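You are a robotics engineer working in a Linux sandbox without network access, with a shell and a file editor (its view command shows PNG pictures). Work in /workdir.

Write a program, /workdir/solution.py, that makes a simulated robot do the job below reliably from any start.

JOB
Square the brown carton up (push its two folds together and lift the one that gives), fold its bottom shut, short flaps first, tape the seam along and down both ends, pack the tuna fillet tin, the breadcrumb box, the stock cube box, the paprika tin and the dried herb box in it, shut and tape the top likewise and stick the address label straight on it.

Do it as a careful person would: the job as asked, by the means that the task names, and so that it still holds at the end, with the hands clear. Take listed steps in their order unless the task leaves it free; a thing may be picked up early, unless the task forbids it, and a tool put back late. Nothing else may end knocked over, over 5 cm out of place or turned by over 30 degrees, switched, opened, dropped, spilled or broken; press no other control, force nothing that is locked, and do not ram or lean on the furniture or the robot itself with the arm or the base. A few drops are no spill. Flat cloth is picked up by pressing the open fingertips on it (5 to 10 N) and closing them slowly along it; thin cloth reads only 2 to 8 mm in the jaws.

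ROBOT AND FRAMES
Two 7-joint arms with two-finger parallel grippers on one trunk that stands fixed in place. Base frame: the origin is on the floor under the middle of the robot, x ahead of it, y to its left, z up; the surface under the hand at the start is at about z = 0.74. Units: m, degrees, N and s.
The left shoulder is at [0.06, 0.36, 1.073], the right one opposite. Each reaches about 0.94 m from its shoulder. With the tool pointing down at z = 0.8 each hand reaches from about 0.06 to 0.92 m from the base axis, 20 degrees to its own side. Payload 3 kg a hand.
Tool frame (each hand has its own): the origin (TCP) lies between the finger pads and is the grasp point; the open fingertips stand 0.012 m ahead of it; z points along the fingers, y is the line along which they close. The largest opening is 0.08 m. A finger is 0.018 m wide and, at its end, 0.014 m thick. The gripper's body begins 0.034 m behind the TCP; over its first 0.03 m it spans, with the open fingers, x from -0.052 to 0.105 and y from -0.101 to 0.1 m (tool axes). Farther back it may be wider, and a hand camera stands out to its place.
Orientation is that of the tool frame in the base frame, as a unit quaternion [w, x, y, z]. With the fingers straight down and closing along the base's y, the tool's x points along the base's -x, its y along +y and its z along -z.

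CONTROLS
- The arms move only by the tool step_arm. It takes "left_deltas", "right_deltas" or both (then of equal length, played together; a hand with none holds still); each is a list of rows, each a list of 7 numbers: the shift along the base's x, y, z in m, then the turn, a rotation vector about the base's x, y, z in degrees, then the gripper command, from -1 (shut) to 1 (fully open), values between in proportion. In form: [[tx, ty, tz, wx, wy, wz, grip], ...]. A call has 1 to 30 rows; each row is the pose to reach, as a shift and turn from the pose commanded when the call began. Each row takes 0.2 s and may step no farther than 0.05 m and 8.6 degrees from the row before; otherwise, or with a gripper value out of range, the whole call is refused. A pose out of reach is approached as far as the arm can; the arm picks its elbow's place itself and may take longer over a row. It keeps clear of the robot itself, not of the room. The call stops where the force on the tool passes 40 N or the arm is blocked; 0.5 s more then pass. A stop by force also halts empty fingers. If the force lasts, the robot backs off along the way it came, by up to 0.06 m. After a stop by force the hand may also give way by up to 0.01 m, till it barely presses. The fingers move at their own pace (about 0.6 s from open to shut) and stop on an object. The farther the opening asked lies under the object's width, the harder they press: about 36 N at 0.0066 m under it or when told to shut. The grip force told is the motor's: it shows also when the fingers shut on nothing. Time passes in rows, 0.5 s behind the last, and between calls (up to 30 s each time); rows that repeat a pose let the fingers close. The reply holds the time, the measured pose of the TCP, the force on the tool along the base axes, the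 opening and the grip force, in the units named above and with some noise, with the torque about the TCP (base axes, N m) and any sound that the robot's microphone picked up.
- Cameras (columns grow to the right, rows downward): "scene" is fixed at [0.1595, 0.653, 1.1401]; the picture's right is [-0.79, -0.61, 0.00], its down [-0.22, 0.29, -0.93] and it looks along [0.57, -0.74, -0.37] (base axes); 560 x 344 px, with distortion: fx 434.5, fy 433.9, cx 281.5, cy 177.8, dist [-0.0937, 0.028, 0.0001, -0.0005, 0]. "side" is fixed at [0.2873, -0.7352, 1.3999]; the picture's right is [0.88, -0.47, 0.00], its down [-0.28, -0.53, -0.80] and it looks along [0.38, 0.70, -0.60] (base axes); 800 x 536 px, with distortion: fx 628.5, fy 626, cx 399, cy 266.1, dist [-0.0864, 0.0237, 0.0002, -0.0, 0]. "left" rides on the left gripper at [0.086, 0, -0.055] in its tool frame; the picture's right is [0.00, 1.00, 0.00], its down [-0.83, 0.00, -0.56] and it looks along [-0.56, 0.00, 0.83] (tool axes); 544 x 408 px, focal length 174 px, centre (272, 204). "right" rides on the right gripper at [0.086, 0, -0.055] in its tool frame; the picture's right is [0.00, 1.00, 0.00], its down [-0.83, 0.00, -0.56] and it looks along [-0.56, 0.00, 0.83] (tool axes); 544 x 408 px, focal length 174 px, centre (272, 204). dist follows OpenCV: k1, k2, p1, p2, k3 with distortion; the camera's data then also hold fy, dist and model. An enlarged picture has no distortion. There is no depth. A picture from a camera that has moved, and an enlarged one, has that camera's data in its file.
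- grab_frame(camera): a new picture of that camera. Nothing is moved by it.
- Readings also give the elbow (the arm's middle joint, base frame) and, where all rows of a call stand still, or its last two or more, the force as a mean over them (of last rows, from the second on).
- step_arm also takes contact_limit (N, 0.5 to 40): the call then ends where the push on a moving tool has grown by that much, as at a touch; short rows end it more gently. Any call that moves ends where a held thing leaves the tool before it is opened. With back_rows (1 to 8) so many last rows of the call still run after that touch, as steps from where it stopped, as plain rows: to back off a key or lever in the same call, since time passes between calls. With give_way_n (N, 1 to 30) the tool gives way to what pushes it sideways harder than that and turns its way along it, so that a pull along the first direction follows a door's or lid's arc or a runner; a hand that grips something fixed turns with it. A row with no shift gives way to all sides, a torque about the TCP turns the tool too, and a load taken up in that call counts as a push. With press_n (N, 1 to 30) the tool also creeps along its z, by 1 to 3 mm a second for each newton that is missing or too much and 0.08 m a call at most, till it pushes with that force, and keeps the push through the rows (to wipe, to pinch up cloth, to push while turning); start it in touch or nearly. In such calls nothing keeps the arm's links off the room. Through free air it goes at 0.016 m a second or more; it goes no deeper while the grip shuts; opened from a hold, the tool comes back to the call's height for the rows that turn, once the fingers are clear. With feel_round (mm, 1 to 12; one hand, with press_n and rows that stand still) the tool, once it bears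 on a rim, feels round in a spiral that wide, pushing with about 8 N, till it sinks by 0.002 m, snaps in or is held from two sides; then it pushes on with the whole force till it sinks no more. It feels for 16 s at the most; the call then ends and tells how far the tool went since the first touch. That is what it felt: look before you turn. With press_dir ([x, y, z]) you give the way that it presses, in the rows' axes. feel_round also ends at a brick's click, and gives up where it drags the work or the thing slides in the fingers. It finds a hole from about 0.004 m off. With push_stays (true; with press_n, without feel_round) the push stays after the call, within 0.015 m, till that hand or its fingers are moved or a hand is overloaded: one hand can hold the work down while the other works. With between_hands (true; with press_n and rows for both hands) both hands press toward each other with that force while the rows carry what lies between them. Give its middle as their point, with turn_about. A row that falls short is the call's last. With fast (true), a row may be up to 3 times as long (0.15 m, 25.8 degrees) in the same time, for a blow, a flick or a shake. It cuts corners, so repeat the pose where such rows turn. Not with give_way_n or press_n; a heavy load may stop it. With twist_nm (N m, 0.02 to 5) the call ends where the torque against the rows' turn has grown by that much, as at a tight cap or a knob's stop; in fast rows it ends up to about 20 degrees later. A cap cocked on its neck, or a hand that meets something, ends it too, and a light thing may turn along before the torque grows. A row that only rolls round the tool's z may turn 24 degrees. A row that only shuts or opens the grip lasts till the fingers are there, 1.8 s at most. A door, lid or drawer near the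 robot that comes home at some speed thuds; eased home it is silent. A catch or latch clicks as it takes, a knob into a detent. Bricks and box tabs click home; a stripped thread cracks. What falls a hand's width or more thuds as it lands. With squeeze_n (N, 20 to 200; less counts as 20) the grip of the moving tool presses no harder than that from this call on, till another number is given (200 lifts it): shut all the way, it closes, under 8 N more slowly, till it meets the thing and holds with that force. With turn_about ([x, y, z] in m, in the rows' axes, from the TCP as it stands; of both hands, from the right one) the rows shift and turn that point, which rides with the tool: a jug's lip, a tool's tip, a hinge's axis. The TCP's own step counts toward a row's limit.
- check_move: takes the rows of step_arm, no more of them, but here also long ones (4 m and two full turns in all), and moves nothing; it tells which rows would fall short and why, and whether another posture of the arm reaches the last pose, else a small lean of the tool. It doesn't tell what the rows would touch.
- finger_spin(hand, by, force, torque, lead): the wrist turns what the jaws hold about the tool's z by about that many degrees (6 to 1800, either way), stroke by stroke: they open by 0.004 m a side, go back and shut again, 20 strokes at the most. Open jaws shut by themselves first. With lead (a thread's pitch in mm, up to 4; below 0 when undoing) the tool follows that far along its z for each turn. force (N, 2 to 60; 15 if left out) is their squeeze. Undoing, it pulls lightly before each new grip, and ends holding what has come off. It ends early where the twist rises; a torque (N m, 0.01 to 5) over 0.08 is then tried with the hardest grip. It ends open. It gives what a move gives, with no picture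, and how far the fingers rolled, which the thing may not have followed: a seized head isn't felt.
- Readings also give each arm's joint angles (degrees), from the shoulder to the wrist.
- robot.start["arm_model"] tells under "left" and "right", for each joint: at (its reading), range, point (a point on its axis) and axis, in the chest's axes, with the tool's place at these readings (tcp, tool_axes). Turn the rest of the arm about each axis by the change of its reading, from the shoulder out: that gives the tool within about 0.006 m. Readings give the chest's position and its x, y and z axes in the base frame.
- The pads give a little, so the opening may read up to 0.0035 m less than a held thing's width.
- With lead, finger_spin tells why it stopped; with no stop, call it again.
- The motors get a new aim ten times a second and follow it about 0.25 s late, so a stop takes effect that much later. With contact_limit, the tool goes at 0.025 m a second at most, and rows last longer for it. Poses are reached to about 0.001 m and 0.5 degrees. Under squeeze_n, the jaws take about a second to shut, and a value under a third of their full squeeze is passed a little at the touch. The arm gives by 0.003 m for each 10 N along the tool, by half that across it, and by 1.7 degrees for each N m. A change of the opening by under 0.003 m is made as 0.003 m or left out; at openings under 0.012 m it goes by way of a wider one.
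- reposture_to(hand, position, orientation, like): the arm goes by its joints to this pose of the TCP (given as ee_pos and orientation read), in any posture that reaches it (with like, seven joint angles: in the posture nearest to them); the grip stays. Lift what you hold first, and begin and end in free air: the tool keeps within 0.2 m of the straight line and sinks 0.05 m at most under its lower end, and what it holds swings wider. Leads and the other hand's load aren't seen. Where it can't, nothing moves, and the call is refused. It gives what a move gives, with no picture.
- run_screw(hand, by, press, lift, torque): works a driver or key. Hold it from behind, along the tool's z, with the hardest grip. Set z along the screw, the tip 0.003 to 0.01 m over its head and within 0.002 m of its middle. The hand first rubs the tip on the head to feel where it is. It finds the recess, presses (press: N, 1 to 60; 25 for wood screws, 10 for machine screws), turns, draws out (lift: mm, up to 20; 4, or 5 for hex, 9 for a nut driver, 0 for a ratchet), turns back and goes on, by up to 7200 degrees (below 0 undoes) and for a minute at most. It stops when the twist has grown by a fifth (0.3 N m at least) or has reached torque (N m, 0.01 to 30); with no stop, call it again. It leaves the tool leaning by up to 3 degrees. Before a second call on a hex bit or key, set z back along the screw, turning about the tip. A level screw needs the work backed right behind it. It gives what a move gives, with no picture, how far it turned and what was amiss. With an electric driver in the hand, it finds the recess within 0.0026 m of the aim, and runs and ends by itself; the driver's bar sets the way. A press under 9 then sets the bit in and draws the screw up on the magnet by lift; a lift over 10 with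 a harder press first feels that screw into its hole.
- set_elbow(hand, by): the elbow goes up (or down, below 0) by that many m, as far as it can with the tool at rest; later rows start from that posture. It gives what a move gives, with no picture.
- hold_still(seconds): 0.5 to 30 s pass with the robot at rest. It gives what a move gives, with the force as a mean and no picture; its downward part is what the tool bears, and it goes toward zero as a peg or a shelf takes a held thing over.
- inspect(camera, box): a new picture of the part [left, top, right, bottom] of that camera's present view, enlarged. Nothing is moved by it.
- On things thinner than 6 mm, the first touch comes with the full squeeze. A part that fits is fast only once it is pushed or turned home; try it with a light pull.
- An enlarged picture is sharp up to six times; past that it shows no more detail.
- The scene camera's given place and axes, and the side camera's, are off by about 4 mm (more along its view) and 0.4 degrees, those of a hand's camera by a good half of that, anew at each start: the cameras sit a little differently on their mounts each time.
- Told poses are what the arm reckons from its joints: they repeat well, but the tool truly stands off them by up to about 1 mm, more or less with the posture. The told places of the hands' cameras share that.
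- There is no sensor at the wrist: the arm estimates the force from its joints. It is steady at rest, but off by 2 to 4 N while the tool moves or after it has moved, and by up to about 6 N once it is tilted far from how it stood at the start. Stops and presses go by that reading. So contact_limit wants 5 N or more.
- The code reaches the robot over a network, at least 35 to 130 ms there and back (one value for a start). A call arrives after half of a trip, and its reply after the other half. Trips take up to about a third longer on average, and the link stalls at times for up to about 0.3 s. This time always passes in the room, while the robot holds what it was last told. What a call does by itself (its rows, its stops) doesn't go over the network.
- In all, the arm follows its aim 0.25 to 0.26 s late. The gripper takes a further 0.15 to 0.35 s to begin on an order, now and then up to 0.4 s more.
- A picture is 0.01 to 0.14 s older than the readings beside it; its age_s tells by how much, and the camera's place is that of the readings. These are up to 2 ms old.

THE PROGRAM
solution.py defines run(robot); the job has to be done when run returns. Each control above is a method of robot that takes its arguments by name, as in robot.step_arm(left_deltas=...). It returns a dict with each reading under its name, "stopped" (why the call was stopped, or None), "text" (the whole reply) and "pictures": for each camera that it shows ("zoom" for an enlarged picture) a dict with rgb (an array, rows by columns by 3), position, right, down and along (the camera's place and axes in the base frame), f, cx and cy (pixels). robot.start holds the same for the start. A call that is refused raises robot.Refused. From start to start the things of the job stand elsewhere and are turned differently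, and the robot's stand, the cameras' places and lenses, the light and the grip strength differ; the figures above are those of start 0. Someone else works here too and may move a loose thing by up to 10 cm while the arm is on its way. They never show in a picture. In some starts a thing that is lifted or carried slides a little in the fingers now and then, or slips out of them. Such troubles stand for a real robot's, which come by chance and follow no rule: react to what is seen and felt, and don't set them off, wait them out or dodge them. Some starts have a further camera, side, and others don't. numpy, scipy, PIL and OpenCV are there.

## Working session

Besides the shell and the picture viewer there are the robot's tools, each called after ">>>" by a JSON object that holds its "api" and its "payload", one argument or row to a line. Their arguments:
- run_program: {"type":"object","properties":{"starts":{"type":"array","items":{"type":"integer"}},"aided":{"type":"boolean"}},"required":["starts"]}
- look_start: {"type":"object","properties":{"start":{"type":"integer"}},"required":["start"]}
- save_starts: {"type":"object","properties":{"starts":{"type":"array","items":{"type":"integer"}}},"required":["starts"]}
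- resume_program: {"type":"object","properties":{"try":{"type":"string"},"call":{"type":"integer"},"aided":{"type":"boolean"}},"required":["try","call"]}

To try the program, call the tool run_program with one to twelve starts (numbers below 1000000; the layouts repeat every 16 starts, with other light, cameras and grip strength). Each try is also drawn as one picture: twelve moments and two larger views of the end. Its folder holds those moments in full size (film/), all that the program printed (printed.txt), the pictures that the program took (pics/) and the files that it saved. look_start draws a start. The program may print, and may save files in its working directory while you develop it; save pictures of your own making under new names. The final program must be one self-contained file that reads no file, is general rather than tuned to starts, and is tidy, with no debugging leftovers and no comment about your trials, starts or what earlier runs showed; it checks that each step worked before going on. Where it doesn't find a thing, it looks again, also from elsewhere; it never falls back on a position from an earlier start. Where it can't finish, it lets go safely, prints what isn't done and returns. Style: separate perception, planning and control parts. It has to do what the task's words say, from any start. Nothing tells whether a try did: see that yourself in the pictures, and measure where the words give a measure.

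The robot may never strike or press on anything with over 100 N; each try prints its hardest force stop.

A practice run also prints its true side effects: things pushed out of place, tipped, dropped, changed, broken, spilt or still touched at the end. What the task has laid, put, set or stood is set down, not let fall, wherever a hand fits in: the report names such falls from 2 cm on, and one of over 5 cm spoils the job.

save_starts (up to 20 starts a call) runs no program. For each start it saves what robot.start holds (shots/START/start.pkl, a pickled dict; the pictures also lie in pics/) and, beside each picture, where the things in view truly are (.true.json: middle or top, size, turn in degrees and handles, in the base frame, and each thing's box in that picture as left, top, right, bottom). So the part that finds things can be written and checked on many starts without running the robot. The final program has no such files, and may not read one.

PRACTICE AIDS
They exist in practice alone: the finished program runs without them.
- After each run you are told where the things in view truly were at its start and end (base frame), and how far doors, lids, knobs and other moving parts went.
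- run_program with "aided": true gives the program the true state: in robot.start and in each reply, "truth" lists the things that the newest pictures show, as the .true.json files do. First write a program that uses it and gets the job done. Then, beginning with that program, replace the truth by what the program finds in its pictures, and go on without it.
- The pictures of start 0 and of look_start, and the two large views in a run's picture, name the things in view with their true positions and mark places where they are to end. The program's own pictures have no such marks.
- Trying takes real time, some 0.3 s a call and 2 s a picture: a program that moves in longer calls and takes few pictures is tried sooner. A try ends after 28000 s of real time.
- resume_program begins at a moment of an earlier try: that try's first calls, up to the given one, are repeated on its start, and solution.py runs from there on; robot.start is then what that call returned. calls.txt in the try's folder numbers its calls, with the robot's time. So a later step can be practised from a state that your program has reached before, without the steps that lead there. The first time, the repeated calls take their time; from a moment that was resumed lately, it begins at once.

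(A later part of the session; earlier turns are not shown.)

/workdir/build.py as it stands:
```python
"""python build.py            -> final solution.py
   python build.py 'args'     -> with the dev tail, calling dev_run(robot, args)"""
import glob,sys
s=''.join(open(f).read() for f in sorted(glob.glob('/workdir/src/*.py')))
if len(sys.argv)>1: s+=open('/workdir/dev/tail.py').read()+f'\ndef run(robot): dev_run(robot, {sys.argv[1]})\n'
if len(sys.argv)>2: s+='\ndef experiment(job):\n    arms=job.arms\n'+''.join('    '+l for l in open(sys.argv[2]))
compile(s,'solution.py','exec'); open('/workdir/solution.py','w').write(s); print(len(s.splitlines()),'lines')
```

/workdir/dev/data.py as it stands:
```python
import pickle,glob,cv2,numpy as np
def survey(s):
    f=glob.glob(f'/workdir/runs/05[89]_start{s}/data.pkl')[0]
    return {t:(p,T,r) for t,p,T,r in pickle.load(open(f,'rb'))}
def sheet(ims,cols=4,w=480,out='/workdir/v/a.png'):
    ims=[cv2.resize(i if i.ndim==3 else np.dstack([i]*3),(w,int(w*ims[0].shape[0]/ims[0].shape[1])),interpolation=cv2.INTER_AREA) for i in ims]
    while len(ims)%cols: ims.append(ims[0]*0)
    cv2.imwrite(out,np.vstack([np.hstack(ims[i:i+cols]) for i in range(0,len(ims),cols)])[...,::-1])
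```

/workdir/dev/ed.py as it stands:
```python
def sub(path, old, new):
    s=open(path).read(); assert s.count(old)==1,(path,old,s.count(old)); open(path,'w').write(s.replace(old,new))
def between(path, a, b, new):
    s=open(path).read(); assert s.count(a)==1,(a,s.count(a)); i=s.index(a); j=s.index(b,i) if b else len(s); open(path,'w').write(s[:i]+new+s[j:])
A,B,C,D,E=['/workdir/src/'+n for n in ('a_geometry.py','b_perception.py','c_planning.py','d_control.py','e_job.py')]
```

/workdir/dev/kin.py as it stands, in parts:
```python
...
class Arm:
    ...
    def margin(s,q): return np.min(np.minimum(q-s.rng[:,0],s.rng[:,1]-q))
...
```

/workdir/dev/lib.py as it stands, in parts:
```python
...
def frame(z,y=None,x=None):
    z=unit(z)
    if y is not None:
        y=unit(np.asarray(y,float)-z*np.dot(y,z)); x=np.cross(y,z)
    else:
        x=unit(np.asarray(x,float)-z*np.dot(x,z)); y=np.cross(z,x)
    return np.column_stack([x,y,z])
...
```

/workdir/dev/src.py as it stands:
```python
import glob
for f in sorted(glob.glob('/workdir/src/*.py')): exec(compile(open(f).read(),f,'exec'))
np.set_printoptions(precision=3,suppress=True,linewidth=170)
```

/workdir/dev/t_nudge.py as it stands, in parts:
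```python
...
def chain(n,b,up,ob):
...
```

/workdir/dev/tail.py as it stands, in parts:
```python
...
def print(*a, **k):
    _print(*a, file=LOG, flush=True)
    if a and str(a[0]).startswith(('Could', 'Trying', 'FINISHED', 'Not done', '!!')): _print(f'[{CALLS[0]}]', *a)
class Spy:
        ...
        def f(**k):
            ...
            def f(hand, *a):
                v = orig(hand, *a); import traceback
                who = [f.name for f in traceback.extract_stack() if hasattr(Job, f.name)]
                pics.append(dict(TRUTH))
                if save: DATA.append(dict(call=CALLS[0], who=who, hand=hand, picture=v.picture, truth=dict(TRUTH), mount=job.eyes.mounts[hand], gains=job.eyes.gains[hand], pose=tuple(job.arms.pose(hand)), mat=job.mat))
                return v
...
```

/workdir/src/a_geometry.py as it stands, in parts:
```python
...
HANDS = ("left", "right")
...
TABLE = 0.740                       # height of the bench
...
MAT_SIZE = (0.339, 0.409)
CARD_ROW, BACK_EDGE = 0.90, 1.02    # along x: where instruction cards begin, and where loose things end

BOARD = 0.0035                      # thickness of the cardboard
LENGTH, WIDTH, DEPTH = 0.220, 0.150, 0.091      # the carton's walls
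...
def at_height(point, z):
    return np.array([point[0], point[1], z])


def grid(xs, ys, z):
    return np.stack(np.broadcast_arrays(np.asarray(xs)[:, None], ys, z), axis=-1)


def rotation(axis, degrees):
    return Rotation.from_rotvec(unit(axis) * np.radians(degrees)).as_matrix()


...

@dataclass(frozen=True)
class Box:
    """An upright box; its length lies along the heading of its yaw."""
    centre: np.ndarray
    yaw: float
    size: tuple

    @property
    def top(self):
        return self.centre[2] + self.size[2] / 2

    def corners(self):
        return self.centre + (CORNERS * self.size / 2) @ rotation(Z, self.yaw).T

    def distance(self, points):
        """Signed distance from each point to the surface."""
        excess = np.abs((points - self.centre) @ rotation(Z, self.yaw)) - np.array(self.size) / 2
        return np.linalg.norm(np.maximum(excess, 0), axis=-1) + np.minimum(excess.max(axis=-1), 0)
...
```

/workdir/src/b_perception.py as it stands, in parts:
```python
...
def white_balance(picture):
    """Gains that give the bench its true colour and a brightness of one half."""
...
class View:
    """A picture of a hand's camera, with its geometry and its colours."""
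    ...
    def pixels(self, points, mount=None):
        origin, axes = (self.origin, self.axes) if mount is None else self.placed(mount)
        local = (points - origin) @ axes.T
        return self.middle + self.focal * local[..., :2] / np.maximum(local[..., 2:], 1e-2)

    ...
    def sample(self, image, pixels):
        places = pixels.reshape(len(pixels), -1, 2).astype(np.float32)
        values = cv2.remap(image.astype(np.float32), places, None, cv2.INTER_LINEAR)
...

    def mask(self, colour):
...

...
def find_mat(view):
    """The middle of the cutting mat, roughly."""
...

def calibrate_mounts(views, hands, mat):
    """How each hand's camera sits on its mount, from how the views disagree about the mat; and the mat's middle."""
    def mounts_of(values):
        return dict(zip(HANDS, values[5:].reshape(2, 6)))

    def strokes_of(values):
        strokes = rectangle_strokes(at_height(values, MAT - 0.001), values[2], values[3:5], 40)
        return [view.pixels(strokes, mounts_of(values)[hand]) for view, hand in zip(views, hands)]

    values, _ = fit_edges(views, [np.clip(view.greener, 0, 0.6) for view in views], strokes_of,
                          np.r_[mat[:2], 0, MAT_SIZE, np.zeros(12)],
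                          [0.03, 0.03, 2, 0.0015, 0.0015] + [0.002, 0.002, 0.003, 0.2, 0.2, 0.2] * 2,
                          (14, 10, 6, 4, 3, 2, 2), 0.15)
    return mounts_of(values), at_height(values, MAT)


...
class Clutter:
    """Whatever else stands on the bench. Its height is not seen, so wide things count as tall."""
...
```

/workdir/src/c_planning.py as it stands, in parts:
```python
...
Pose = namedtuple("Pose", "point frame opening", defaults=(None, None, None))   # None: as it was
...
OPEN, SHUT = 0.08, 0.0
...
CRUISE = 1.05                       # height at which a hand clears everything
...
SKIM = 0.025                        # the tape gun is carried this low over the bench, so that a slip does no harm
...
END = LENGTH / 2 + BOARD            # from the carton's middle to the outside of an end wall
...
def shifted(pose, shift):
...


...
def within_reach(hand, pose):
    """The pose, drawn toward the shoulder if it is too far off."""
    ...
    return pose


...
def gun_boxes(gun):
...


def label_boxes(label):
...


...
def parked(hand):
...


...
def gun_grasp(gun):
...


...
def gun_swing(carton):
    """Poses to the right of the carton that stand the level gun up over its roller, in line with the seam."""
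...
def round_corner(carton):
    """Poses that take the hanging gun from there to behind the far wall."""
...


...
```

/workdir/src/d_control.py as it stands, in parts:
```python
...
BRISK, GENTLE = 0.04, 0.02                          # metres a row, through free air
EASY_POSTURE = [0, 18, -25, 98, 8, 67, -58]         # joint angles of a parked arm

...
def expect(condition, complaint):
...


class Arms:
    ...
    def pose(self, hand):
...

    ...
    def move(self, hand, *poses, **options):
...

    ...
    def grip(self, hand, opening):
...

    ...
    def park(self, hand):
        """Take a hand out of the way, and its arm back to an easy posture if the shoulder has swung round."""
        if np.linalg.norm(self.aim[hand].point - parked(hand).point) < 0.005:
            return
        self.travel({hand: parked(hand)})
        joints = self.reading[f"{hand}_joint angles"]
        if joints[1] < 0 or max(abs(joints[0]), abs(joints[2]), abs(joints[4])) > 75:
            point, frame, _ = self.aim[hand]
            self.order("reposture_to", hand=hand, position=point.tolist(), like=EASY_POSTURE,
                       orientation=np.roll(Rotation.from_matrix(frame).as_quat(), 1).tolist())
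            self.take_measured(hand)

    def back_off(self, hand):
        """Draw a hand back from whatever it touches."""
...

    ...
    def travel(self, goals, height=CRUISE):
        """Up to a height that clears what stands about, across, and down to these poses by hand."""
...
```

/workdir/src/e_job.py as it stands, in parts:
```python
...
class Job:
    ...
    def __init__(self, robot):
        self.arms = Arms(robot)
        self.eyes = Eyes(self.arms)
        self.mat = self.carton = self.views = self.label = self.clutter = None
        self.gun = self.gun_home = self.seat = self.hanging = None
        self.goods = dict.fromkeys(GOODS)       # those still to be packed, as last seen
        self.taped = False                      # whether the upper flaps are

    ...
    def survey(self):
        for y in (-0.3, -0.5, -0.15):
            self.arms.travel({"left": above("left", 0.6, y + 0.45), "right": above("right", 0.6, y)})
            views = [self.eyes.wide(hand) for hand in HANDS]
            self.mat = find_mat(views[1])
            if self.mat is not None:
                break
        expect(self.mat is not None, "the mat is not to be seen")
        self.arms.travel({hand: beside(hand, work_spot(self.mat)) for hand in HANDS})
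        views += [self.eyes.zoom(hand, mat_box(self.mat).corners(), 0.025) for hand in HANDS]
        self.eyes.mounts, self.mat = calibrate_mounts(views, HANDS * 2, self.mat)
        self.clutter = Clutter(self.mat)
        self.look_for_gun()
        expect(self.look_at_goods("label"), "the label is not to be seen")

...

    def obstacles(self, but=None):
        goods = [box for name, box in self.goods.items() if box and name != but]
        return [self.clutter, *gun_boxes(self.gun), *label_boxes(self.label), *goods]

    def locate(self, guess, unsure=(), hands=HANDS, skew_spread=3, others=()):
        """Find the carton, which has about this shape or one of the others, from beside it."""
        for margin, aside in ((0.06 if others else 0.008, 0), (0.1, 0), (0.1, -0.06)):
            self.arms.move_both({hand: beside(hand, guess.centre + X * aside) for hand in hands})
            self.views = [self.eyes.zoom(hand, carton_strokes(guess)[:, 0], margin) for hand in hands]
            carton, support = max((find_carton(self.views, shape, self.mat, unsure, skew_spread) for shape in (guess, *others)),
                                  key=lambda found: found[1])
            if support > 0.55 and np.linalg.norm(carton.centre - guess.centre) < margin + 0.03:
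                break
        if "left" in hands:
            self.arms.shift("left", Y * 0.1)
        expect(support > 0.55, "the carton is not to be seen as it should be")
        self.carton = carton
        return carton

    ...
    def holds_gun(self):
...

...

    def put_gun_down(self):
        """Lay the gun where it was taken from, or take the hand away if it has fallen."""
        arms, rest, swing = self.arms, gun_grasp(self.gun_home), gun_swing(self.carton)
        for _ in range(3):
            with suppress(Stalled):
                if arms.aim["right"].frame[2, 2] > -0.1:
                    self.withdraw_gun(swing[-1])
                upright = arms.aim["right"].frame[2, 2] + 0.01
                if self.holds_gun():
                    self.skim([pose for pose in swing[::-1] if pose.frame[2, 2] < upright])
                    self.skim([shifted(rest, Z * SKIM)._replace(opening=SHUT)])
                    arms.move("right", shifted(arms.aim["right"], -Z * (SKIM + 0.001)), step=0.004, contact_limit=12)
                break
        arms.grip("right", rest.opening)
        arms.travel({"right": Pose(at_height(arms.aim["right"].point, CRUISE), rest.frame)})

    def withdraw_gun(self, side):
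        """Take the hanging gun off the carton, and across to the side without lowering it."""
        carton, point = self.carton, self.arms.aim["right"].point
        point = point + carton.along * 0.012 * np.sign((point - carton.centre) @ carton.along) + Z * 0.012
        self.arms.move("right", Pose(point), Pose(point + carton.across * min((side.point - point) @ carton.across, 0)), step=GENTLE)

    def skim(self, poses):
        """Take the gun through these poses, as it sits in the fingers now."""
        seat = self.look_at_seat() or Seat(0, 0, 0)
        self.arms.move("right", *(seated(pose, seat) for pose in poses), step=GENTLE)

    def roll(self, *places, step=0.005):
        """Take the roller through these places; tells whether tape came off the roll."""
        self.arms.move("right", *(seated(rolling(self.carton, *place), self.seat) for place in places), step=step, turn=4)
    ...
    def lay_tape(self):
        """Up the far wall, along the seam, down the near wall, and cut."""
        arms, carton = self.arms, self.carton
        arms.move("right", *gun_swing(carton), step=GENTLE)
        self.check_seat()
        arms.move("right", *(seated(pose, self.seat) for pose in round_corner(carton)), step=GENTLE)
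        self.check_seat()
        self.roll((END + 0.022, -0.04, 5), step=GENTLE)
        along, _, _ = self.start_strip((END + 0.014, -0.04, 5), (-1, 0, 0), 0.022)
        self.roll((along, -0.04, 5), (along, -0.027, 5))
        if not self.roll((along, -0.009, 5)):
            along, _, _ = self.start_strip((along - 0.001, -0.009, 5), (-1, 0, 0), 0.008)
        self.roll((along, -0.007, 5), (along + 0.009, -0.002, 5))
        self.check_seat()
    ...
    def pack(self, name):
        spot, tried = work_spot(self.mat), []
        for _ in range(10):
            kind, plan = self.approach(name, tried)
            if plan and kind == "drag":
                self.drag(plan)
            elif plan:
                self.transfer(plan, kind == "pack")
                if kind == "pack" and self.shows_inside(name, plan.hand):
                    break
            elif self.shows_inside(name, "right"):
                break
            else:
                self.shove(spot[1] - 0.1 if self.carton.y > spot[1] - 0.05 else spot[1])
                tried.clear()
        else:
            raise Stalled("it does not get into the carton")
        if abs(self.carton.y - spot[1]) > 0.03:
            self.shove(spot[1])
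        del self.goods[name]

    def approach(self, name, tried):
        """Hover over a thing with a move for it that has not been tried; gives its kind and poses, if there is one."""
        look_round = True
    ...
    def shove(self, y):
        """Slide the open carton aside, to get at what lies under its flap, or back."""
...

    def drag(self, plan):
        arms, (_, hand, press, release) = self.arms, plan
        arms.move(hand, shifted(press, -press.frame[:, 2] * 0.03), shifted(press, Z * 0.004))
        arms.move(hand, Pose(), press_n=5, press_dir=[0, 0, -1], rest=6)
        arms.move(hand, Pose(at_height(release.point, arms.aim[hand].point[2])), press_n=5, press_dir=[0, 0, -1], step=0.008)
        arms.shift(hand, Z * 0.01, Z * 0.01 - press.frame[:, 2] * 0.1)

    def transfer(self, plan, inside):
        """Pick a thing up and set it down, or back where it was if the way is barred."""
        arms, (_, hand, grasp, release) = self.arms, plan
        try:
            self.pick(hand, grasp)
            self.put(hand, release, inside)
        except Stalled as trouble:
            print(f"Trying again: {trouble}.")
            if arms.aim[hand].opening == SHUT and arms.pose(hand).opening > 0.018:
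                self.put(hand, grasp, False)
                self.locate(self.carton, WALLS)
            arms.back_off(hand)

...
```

View /workdir/v/a.png

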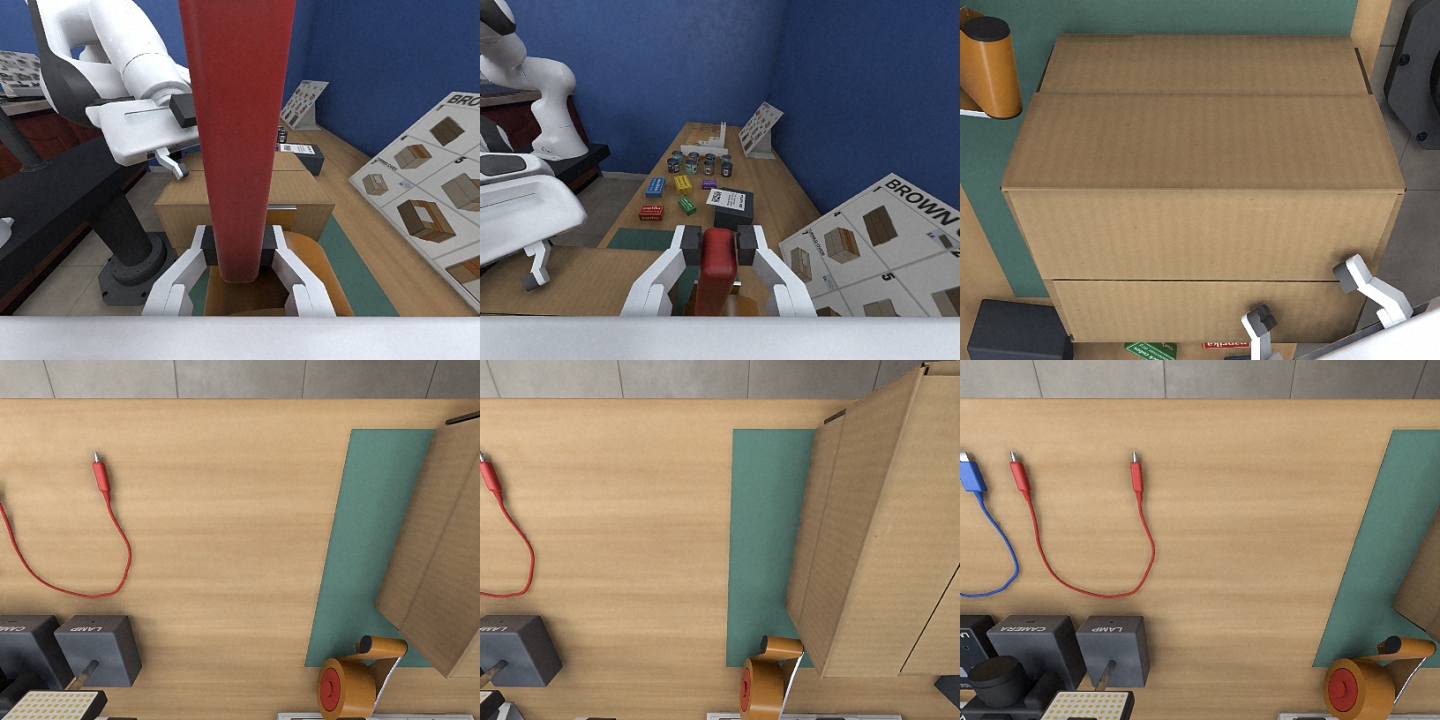

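```bash
cd /workdir && cp -r src src_bak_085 && cat > /tmp/e.py <<'EOF'
exec(open('/workdir/dev/ed.py').read())
sub(A,'''CARD_ROW, BACK_EDGE = 0.90, 1.02    # along x: where instruction cards begin, and where loose things end
''','''CARD_ROW, BACK_EDGE = 0.90, 1.02    # along x: where instruction cards begin, and where loose things end
CARD_WIDTH, CARD_LEAN = 0.41, 25    # of the instruction card behind the mat
''')
sub(A,'''@dataclass(frozen=True)
class Carton:''','''@dataclass(frozen=True)
class Card:
    """The instruction card, which leans back from the middle of its lower edge."""
    foot: np.ndarray
    yaw: float

    @property
    def axes(self):
        """Into its face, along its lower edge, and up it."""
        return rotation(Z, self.yaw) @ rotation(Y, CARD_LEAN)

    def distance(self, points):
        return Box(np.array([0.05, 0, 0.15]), 0, (0.11, CARD_WIDTH + 0.02, 0.32)).distance((points - self.foot) @ self.axes)


@dataclass(frozen=True)
class Carton:''')
sub(B,'''def calibrate_mounts(''','''def find_card(view, mat):
    """The instruction card behind the mat, by its pale margin."""
    def rim(inset):
        half = CARD_WIDTH / 2 - inset
        return np.array([[0, y * half, inset] for y in np.linspace(-1, 1, 25)]
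                        + [[0, y * half, z] for y in (-1, 1) for z in np.linspace(0.02, 0.1, 6)])

    pale = view.mask("grey") & (view.brightness > 0.45)
    feet = grid(mat[0] + np.arange(0.17, 0.32, 0.004), mat[1] + np.arange(-0.08, 0.08, 0.008), TABLE).reshape(-1, 1, 3)
    found = []
    for yaw in range(-14, 15, 2):
        inner, outer = (view.sample(pale, view.pixels(feet + rim(inset) @ Card(None, yaw).axes.T)).mean(axis=1)
                        for inset in (0.008, -0.008))
        found.append((np.max(inner - outer), Card(feet[np.argmax(inner - outer), 0], yaw)))
    contrast, card = max(found, key=lambda item: item[0])
    return card if contrast > 0.3 else None


def calibrate_mounts(''')
EOF
python /tmp/e.py; cat > dev/t_card.py <<'EOF'
exec(open('src.py').read().replace("f).read()","f).read().replace('return card if contrast > 0.3 else None','return card,contrast')"))
import json,glob,time
from data import sheet
def load(f):
    j=json.load(open(f[:-4]+'.json')); j['rgb']=cv2.imread(f)[...,::-1].copy(); return j
ims={}
for R in sorted(glob.glob('/workdir/runs/08[1-5]_start*')+glob.glob('/workdir/runs/07[89]_start*')+glob.glob('/workdir/runs/05[89]_start*'),key=lambda R:int(R.split('start')[1])%16):
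    try: p=load(R+'/pics/003_right.png')
    except Exception: continue
    v=View(p,white_balance(p),np.zeros(6)); mat=find_mat(v); t=time.time()
    c,s=find_card(v,mat); st=int(R.split('start')[1]); print(st%16,st,(c.foot-mat).round(3)[:2],c.yaw,round(s,2),end=' | ')
    im=p['rgb'].copy(); P=v.pixels(c.foot+np.array([[0,-1,0.25],[0,-1,0],[0,1,0],[0,1,0.25]])*[1,CARD_WIDTH/2,1]@c.axes.T)
    cv2.polylines(im,[(P*8).astype(np.int32)],False,(255,0,0),1,cv2.LINE_AA,3); ims[st%16]=im[210:370,110:480]
sheet([ims[k] for k in sorted(ims)],4,400); print(time.time()-t)
EOF
cd dev; python t_card.py
```

```text
0 0 [ 0.238 -0.008] -4 0.79 | 0 112 [ 0.238 -0.   ] -4 0.73 | 1 113 [ 0.262 -0.048] 6 0.8 | 1 97 [ 0.266 -0.032] 4 0.89 | 2 114 [ 0.27  -0.016] -2 0.96 | 2 98 [ 0.266 -0.008] 0 0.98 | 2 2 [ 0.274 -0.016] 0 0.91 | 3 99 [0.238 0.024] -2 0.76 | 3 115 [0.242 0.032] -2 0.82 | 3 3 [0.234 0.024] -2 0.76 | 4 100 [ 0.242 -0.024] 4 0.84 | 4 116 [ 0.242 -0.032] 6 0.83 | 4 4 [ 0.242 -0.032] 4 0.84 | 5 117 [ 0.214 -0.064] -2 0.84 | 5 101 [ 0.21  -0.072] -2 0.84 | 6 118 [ 0.27  -0.032] 8 0.97 | 6 102 [ 0.266 -0.032] 8 0.84 | 6 6 [ 0.27  -0.032] 8 0.93 | 6 6 [ 0.27  -0.032] 8 0.93 | 7 7 [ 0.226 -0.024] -2 0.82 | 7 119 [ 0.234 -0.032] -4 0.83 | 8 8 [ 0.282 -0.04 ] -2 0.71 | 9 105 [0.262 0.024] -10 0.81 | 11 107 [ 0.198 -0.008] 2 0.86 | 11 107 [ 0.198 -0.008] 2 0.85 | 11 11 [ 0.202 -0.008] 0 0.85 | 12 108 [0.222 0.008] 8 0.83 | 12 108 [0.222 0.008] 8 0.82 | 12 108 [0.222 0.008] 8 0.83 | 12 12 [0.222 0.008] 6 0.83 | 13 109 [ 0.302 -0.032] -2 0.92 | 13 109 [ 0.302 -0.032] -2 0.91 | 13 109 [ 0.302 -0.032] -2 0.92 | 14 14 [ 0.234 -0.056] 6 0.81 | 14 110 [ 0.23  -0.064] 8 0.88 | 14 110 [ 0.234 -0.056] 6 0.85 | 14 14 [ 0.234 -0.056] 6 0.81 | 15 111 [ 0.282 -0.072] 0 0.75 | 0.07662224769592285
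```

View /workdir/v/a.png

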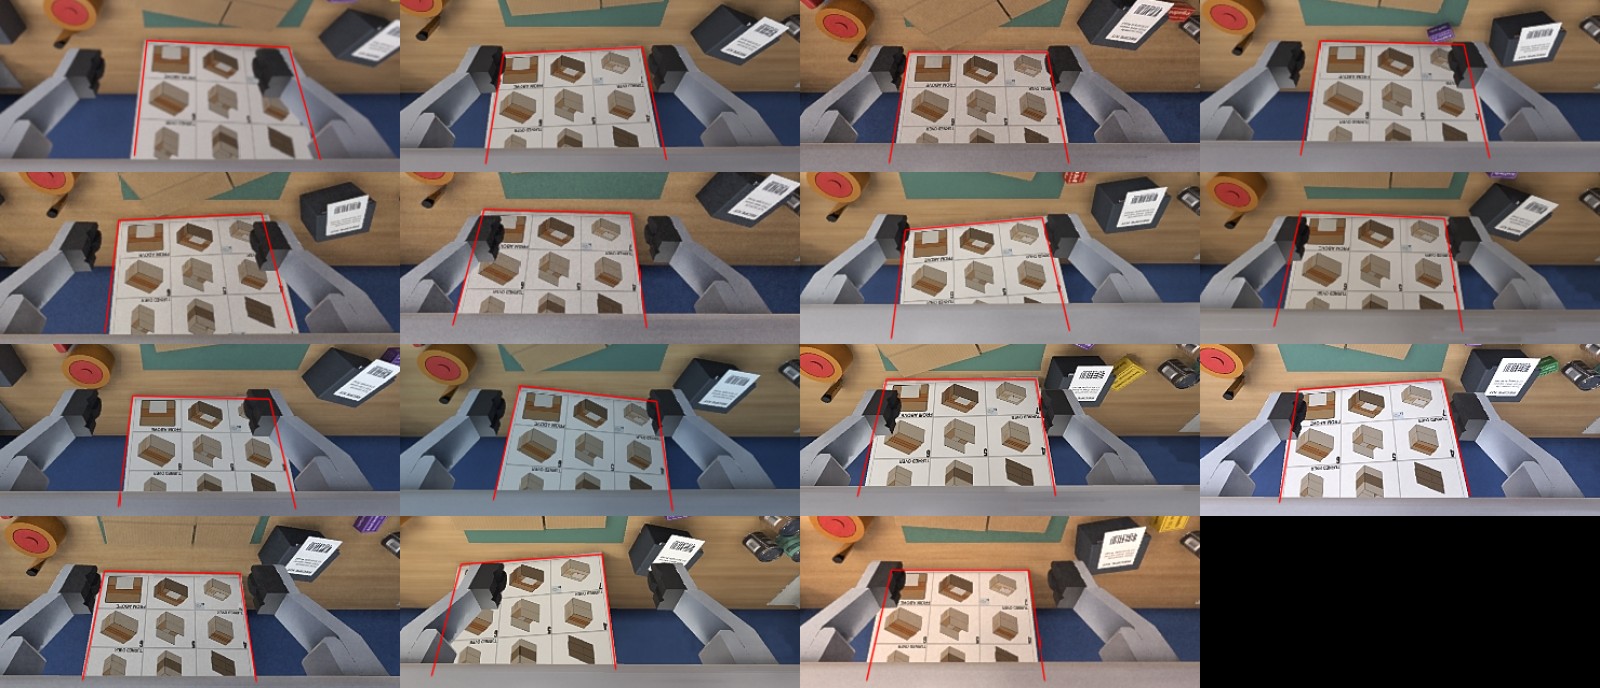

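```bash
cd /workdir && cat > /tmp/e.py <<'EOF'
exec(open('/workdir/dev/ed.py').read())
sub(B,'np.arange(0.17, 0.32, 0.004), mat[1] + np.arange(-0.08, 0.08, 0.008)','np.arange(0.17, 0.34, 0.004), mat[1] + np.arange(-0.1, 0.1, 0.008)')
sub(E,'self.mat = self.carton = self.views = self.label = self.clutter = None','self.mat = self.card = self.carton = self.views = self.label = self.clutter = None')
sub(E,'''        self.clutter = Clutter(self.mat)
''','''        self.card, self.clutter = find_card(views[1], self.mat), Clutter(self.mat)
''')
between(E,'    def obstacles(','    def locate(','''    def obstacles(self, but=None):
        goods = [box for name, box in self.goods.items() if name != but]
        return list(filter(None, [self.card, self.clutter, *gun_boxes(self.gun), *label_boxes(self.label), *goods]))

''')
between(E,'    def put_gun_down(','    def skim(','''    def put_gun_down(self):
        """Lay the gun where it was taken from, or take the hand away if it has fallen."""
        arms, rest, swing = self.arms, gun_grasp(self.gun_home), gun_swing(self.carton)
        for _ in range(3):
            with suppress(Stalled):
                if arms.aim["right"].frame[2, 2] > -0.1:
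                    self.withdraw_gun(swing[-1])
                upright = arms.aim["right"].frame[2, 2] + 0.01
                if self.holds_gun():
                    self.skim([pose for pose in swing[::-1] if pose.frame[2, 2] < upright])
                    self.skim([shifted(rest, Z * SKIM)._replace(opening=SHUT)])
                break
        if self.holds_gun():
            arms.move("right", Pose(at_height(arms.aim["right"].point, rest.point[2] - 0.003)), step=0.004, contact_limit=12)
        arms.grip("right", rest.opening)
        arms.travel({"right": Pose(at_height(arms.aim["right"].point, CRUISE), rest.frame)})

    def withdraw_gun(self, side):
        """Take the hanging gun off the carton, and across to the side without lowering it."""
        arms, carton = self.arms, self.carton
        along = (arms.aim["right"].point - carton.centre) @ carton.along
        if along > END and self.holds_gun():
            self.skim(round_corner(carton)[:1])
        else:
            off = shifted(arms.aim["right"], carton.along * 0.012 * np.sign(along) + Z * 0.012)
            aside = shifted(off, carton.across * min((side.point - off.point) @ carton.across, 0))
            arms.move("right", within_reach("right", off), within_reach("right", aside), step=GENTLE)

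''')
sub(E,'''for pose in round_corner(carton)), step=GENTLE)''','''for pose in round_corner(carton)), step=0.01)''')
sub(D,'EASY_POSTURE = [0, 18, -25, 98, 8, 67, -58]         #','EASY_POSTURE = [-26, 15, 2, 97, 0, 68, -64]         #')
between(D,'''        if np.linalg.norm(self.aim[hand].point - parked(hand).point) < 0.005:''','''            point, frame, _ = self.aim[hand]''','''        if np.linalg.norm(self.aim[hand].point - parked(hand).point) > 0.005:
            self.travel({hand: parked(hand)})
        if np.abs(np.subtract(self.reading[f"{hand}_joint angles"], EASY_POSTURE)).max() > 35:
''')
sub(E,'''            self.shove(spot[1])
        del self.goods[name]
''','''            self.shove(spot[1])
        del self.goods[name]
        for hand in () if self.goods else HANDS:
            self.arms.park(hand)
''')
between(E,'    def drag(','    def transfer(','''    def drag(self, plan):
        arms, (_, hand, press, release) = self.arms, plan
        back = -press.frame[:, 2]
        try:
            arms.move(hand, shifted(press, back * 0.05))
            expect(not arms.move(hand, shifted(press, back * 0.02), shifted(press, Z * 0.005), step=0.004, contact_limit=10),
                   "the hand lands on something")
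            arms.move(hand, Pose(), press_n=5, press_dir=[0, 0, -1], rest=6)
            arms.move(hand, Pose(at_height(release.point, arms.aim[hand].point[2])), press_n=5, press_dir=[0, 0, -1], step=0.008)
        except Stalled as trouble:
            print(f"Trying again: {trouble}.")
        arms.back_off(hand)

''')
EOF
python /tmp/e.py; sed -n 108,125p src/d_control.py; cat dev/t_nudge.py; grep -h "reposture" runs/085_start11[3-9]/calls.txt | wc -l
```

```text
            self.reading = self.robot.hold_still(seconds=0.5)
            return False

    def park(self, hand):
        """Take a hand out of the way, and its arm back to an easy posture if the shoulder has swung round."""
        if np.linalg.norm(self.aim[hand].point - parked(hand).point) > 0.005:
            self.travel({hand: parked(hand)})
        if np.abs(np.subtract(self.reading[f"{hand}_joint angles"], EASY_POSTURE)).max() > 35:
            point, frame, _ = self.aim[hand]
            self.order("reposture_to", hand=hand, position=point.tolist(), like=EASY_POSTURE,
                       orientation=np.roll(Rotation.from_matrix(frame).as_quat(), 1).tolist())
            self.take_measured(hand)

    def back_off(self, hand):
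        """Draw a hand back from whatever it touches."""
        back = -self.aim[hand].frame[:, 2]
        if self.aim[hand].point[2] < CRUISE - 0.03:
            self.move(hand, *(within_reach(hand, shifted(self.aim[hand], shift))
from t_plan import *
from multiprocessing import Pool
def chain(n,b,up,ob):
    out=[]
    for k in range(6):
        kind,tr=plan_packing(n,b,up,ob+carton_boxes(up),[])
        if not tr:
            if 'shove' in out: return False,out
            out.append('shove'); up=replace(up,y=up.y-0.1); continue
        out.append(f'{kind}{tr.room*1000:.0f}{tr.hand[0]}L{np.degrees(np.arccos(-tr.grasp.frame[2,2])):.0f}')
        if kind=='pack': return True,out
        turn=tr.release.frame@tr.grasp.frame.T
        b=Box(tr.release.point+turn@(b.centre-tr.grasp.point),b.yaw+yaw_of(turn[:,0]),b.size)
    return False,out
def layout(s):
    goods,gun,label,mat,fixed=scene(s); D=survey(s); G=white_balance(D['wide_left'][0]); v=View(D['goods2'][0],G,np.zeros(6))
    c=Clutter(mat); c.update(v,list(goods.values())+label_boxes(label)+[mat_box(mat)])
    w=work_spot(mat); up=Carton(w[0],w[1],0,92.5); left=dict(goods); rng=np.random.default_rng(s+100*int(sys.argv[2])); res=[]
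    card=Box(np.array([0.99,mat[1],0.76]),0,(0.18,0.42,0.04))
    for n in GOODS:
        b=left.pop(n); ob=[c,card]+gun_boxes(gun)+label_boxes(label)+list(left.values()); k=0
        for _ in range(60):
            nb=replace(b,centre=b.centre+heading(rng.uniform(0,360))*rng.uniform(0.05,0.1))
            if clearance(solid_points(nb),ob+carton_boxes(up)[:1])<0.003 or solid_points(nb)[:,0].min()<0.505: continue
            t0=time.time(); ok,out=chain(n,nb,up,ob); res.append(ok)
            print('OK ' if ok else 'BAD',s,n[:5],np.round(nb.centre[:2]-[0,mat[1]],3).tolist(),round(nb.yaw),*out,f'{time.time()-t0:.0f}s',flush=True); k+=1
            if k==int(sys.argv[1]): break
    return res
if __name__=='__main__':
    r=sum(Pool(2).map(layout,range(16),1),[]); print('TOTAL',sum(r),len(r))
14
```

```bash
cd /workdir && sed -i 's/EASY_POSTURE = \[-26, 15, 2, 97, 0, 68, -64\]         #/EASY_POSTURE = [0, 18, -25, 98, 8, 67, -58]         #/' src/d_control.py && grep -n EASY_POSTURE src/d_control.py | head -1; cd dev; python - <<'EOF'
s=open('t_nudge.py').read()
s=s.replace("card=Box(np.array([0.99,mat[1],0.76]),0,(0.18,0.42,0.04))","p=D['wide_right'][0]; card=find_card(View(p,white_balance(p),np.zeros(6)),mat)")
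s=s.replace("""        for _ in range(60):
""","""        print('HOME',s,n[:5],*chain(n,b,up,ob)[1],flush=True)
        for _ in range(60):
""")
open('t_nudge.py','w').write(s)
EOF
python -c "
from data import *
print(survey(3).keys())"; nproc; (timeout 570 python t_nudge.py 2 1 > /tmp/nudge1.txt 2>&1; grep -c OK /tmp/nudge1.txt; grep "BAD\|TOTAL\|Error" /tmp/nudge1.txt; grep HOME /tmp/nudge1.txt | grep -v " pack[0-9]*[lr]L0$\|^HOME [0-9]* [a-z ]* pack" ; grep HOME /tmp/nudge1.txt | grep "drag\|shove\|relay" | cut -c6- | tr '\n' ';')
```

```text
8:EASY_POSTURE = [0, 18, -25, 98, 8, 67, -58]         # joint angles of a parked arm
dict_keys(['wide_left', 'fingers_left', 'wide_right', 'fingers_right', 'flat', 'goods', 'gun', 'label', 'goods2'])
2
156
BAD 12 stock [0.921, 0.494] 122 shove 6s
TOTAL 156 157
0 bread drag12lL12 pack12lL0;1 bread drag12lL0 pack12rL0;1 dried relay7lL18 pack11rL0;0 dried relay8lL0 pack11lL0;2 bread drag12lL12 pack11rL0;3 bread relay12lL0 pack12rL0;2 stock relay9lL0 pack9rL0;3 dried drag8rL24 relay8rL18 pack12rL0;4 tuna  drag11lL0 pack11rL0;2 papri relay12lL0 pack12rL0;4 bread relay12lL0 pack12rL0;5 bread drag12lL12 pack12rL0;6 bread relay9lL0 pack9rL0;6 papri drag12rL12 relay12rL0 pack12rL0;5 dried relay7rL18 pack11rL0;6 dried relay11lL0 pack11rL0;7 dried drag10lL24 pack11rL0;9 bread drag12lL0 pack12rL0;8 dried relay11lL0 pack11lL0;9 stock relay9lL0 pack9rL0;9 dried relay11lL0 pack11rL0;10 bread relay9lL0 pack9rL0;10 dried relay7lL18 pack11rL0;11 bread drag5lL24 relay9lL0 pack9rL0;12 bread relay11rL18 pack11rL0;12 stock drag3lL12 drag9lL0 relay9lL0 pack9rL0;11 papri relay12lL0 pack12rL0;12 papri relay12lL0 pack12rL0;11 dried drag7lL24 pack10rL0;12 dried drag10lL24 relay11lL0 pack11rL0;13 stock relay9lL0 pack9rL0;14 stock drag7lL36 pack9rL0;13 dried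 relay11lL0 pack11rL0;15 bread drag9lL0 relay9lL0 pack9rL0;15 papri relay12lL0 pack12rL0;15 dried relay7lL18 pack11rL0;14 dried drag7lL24 pack9rL0;
```

```bash
cd /workdir && python build.py 'first=0,last=99'
```

```text
2153 lines
```

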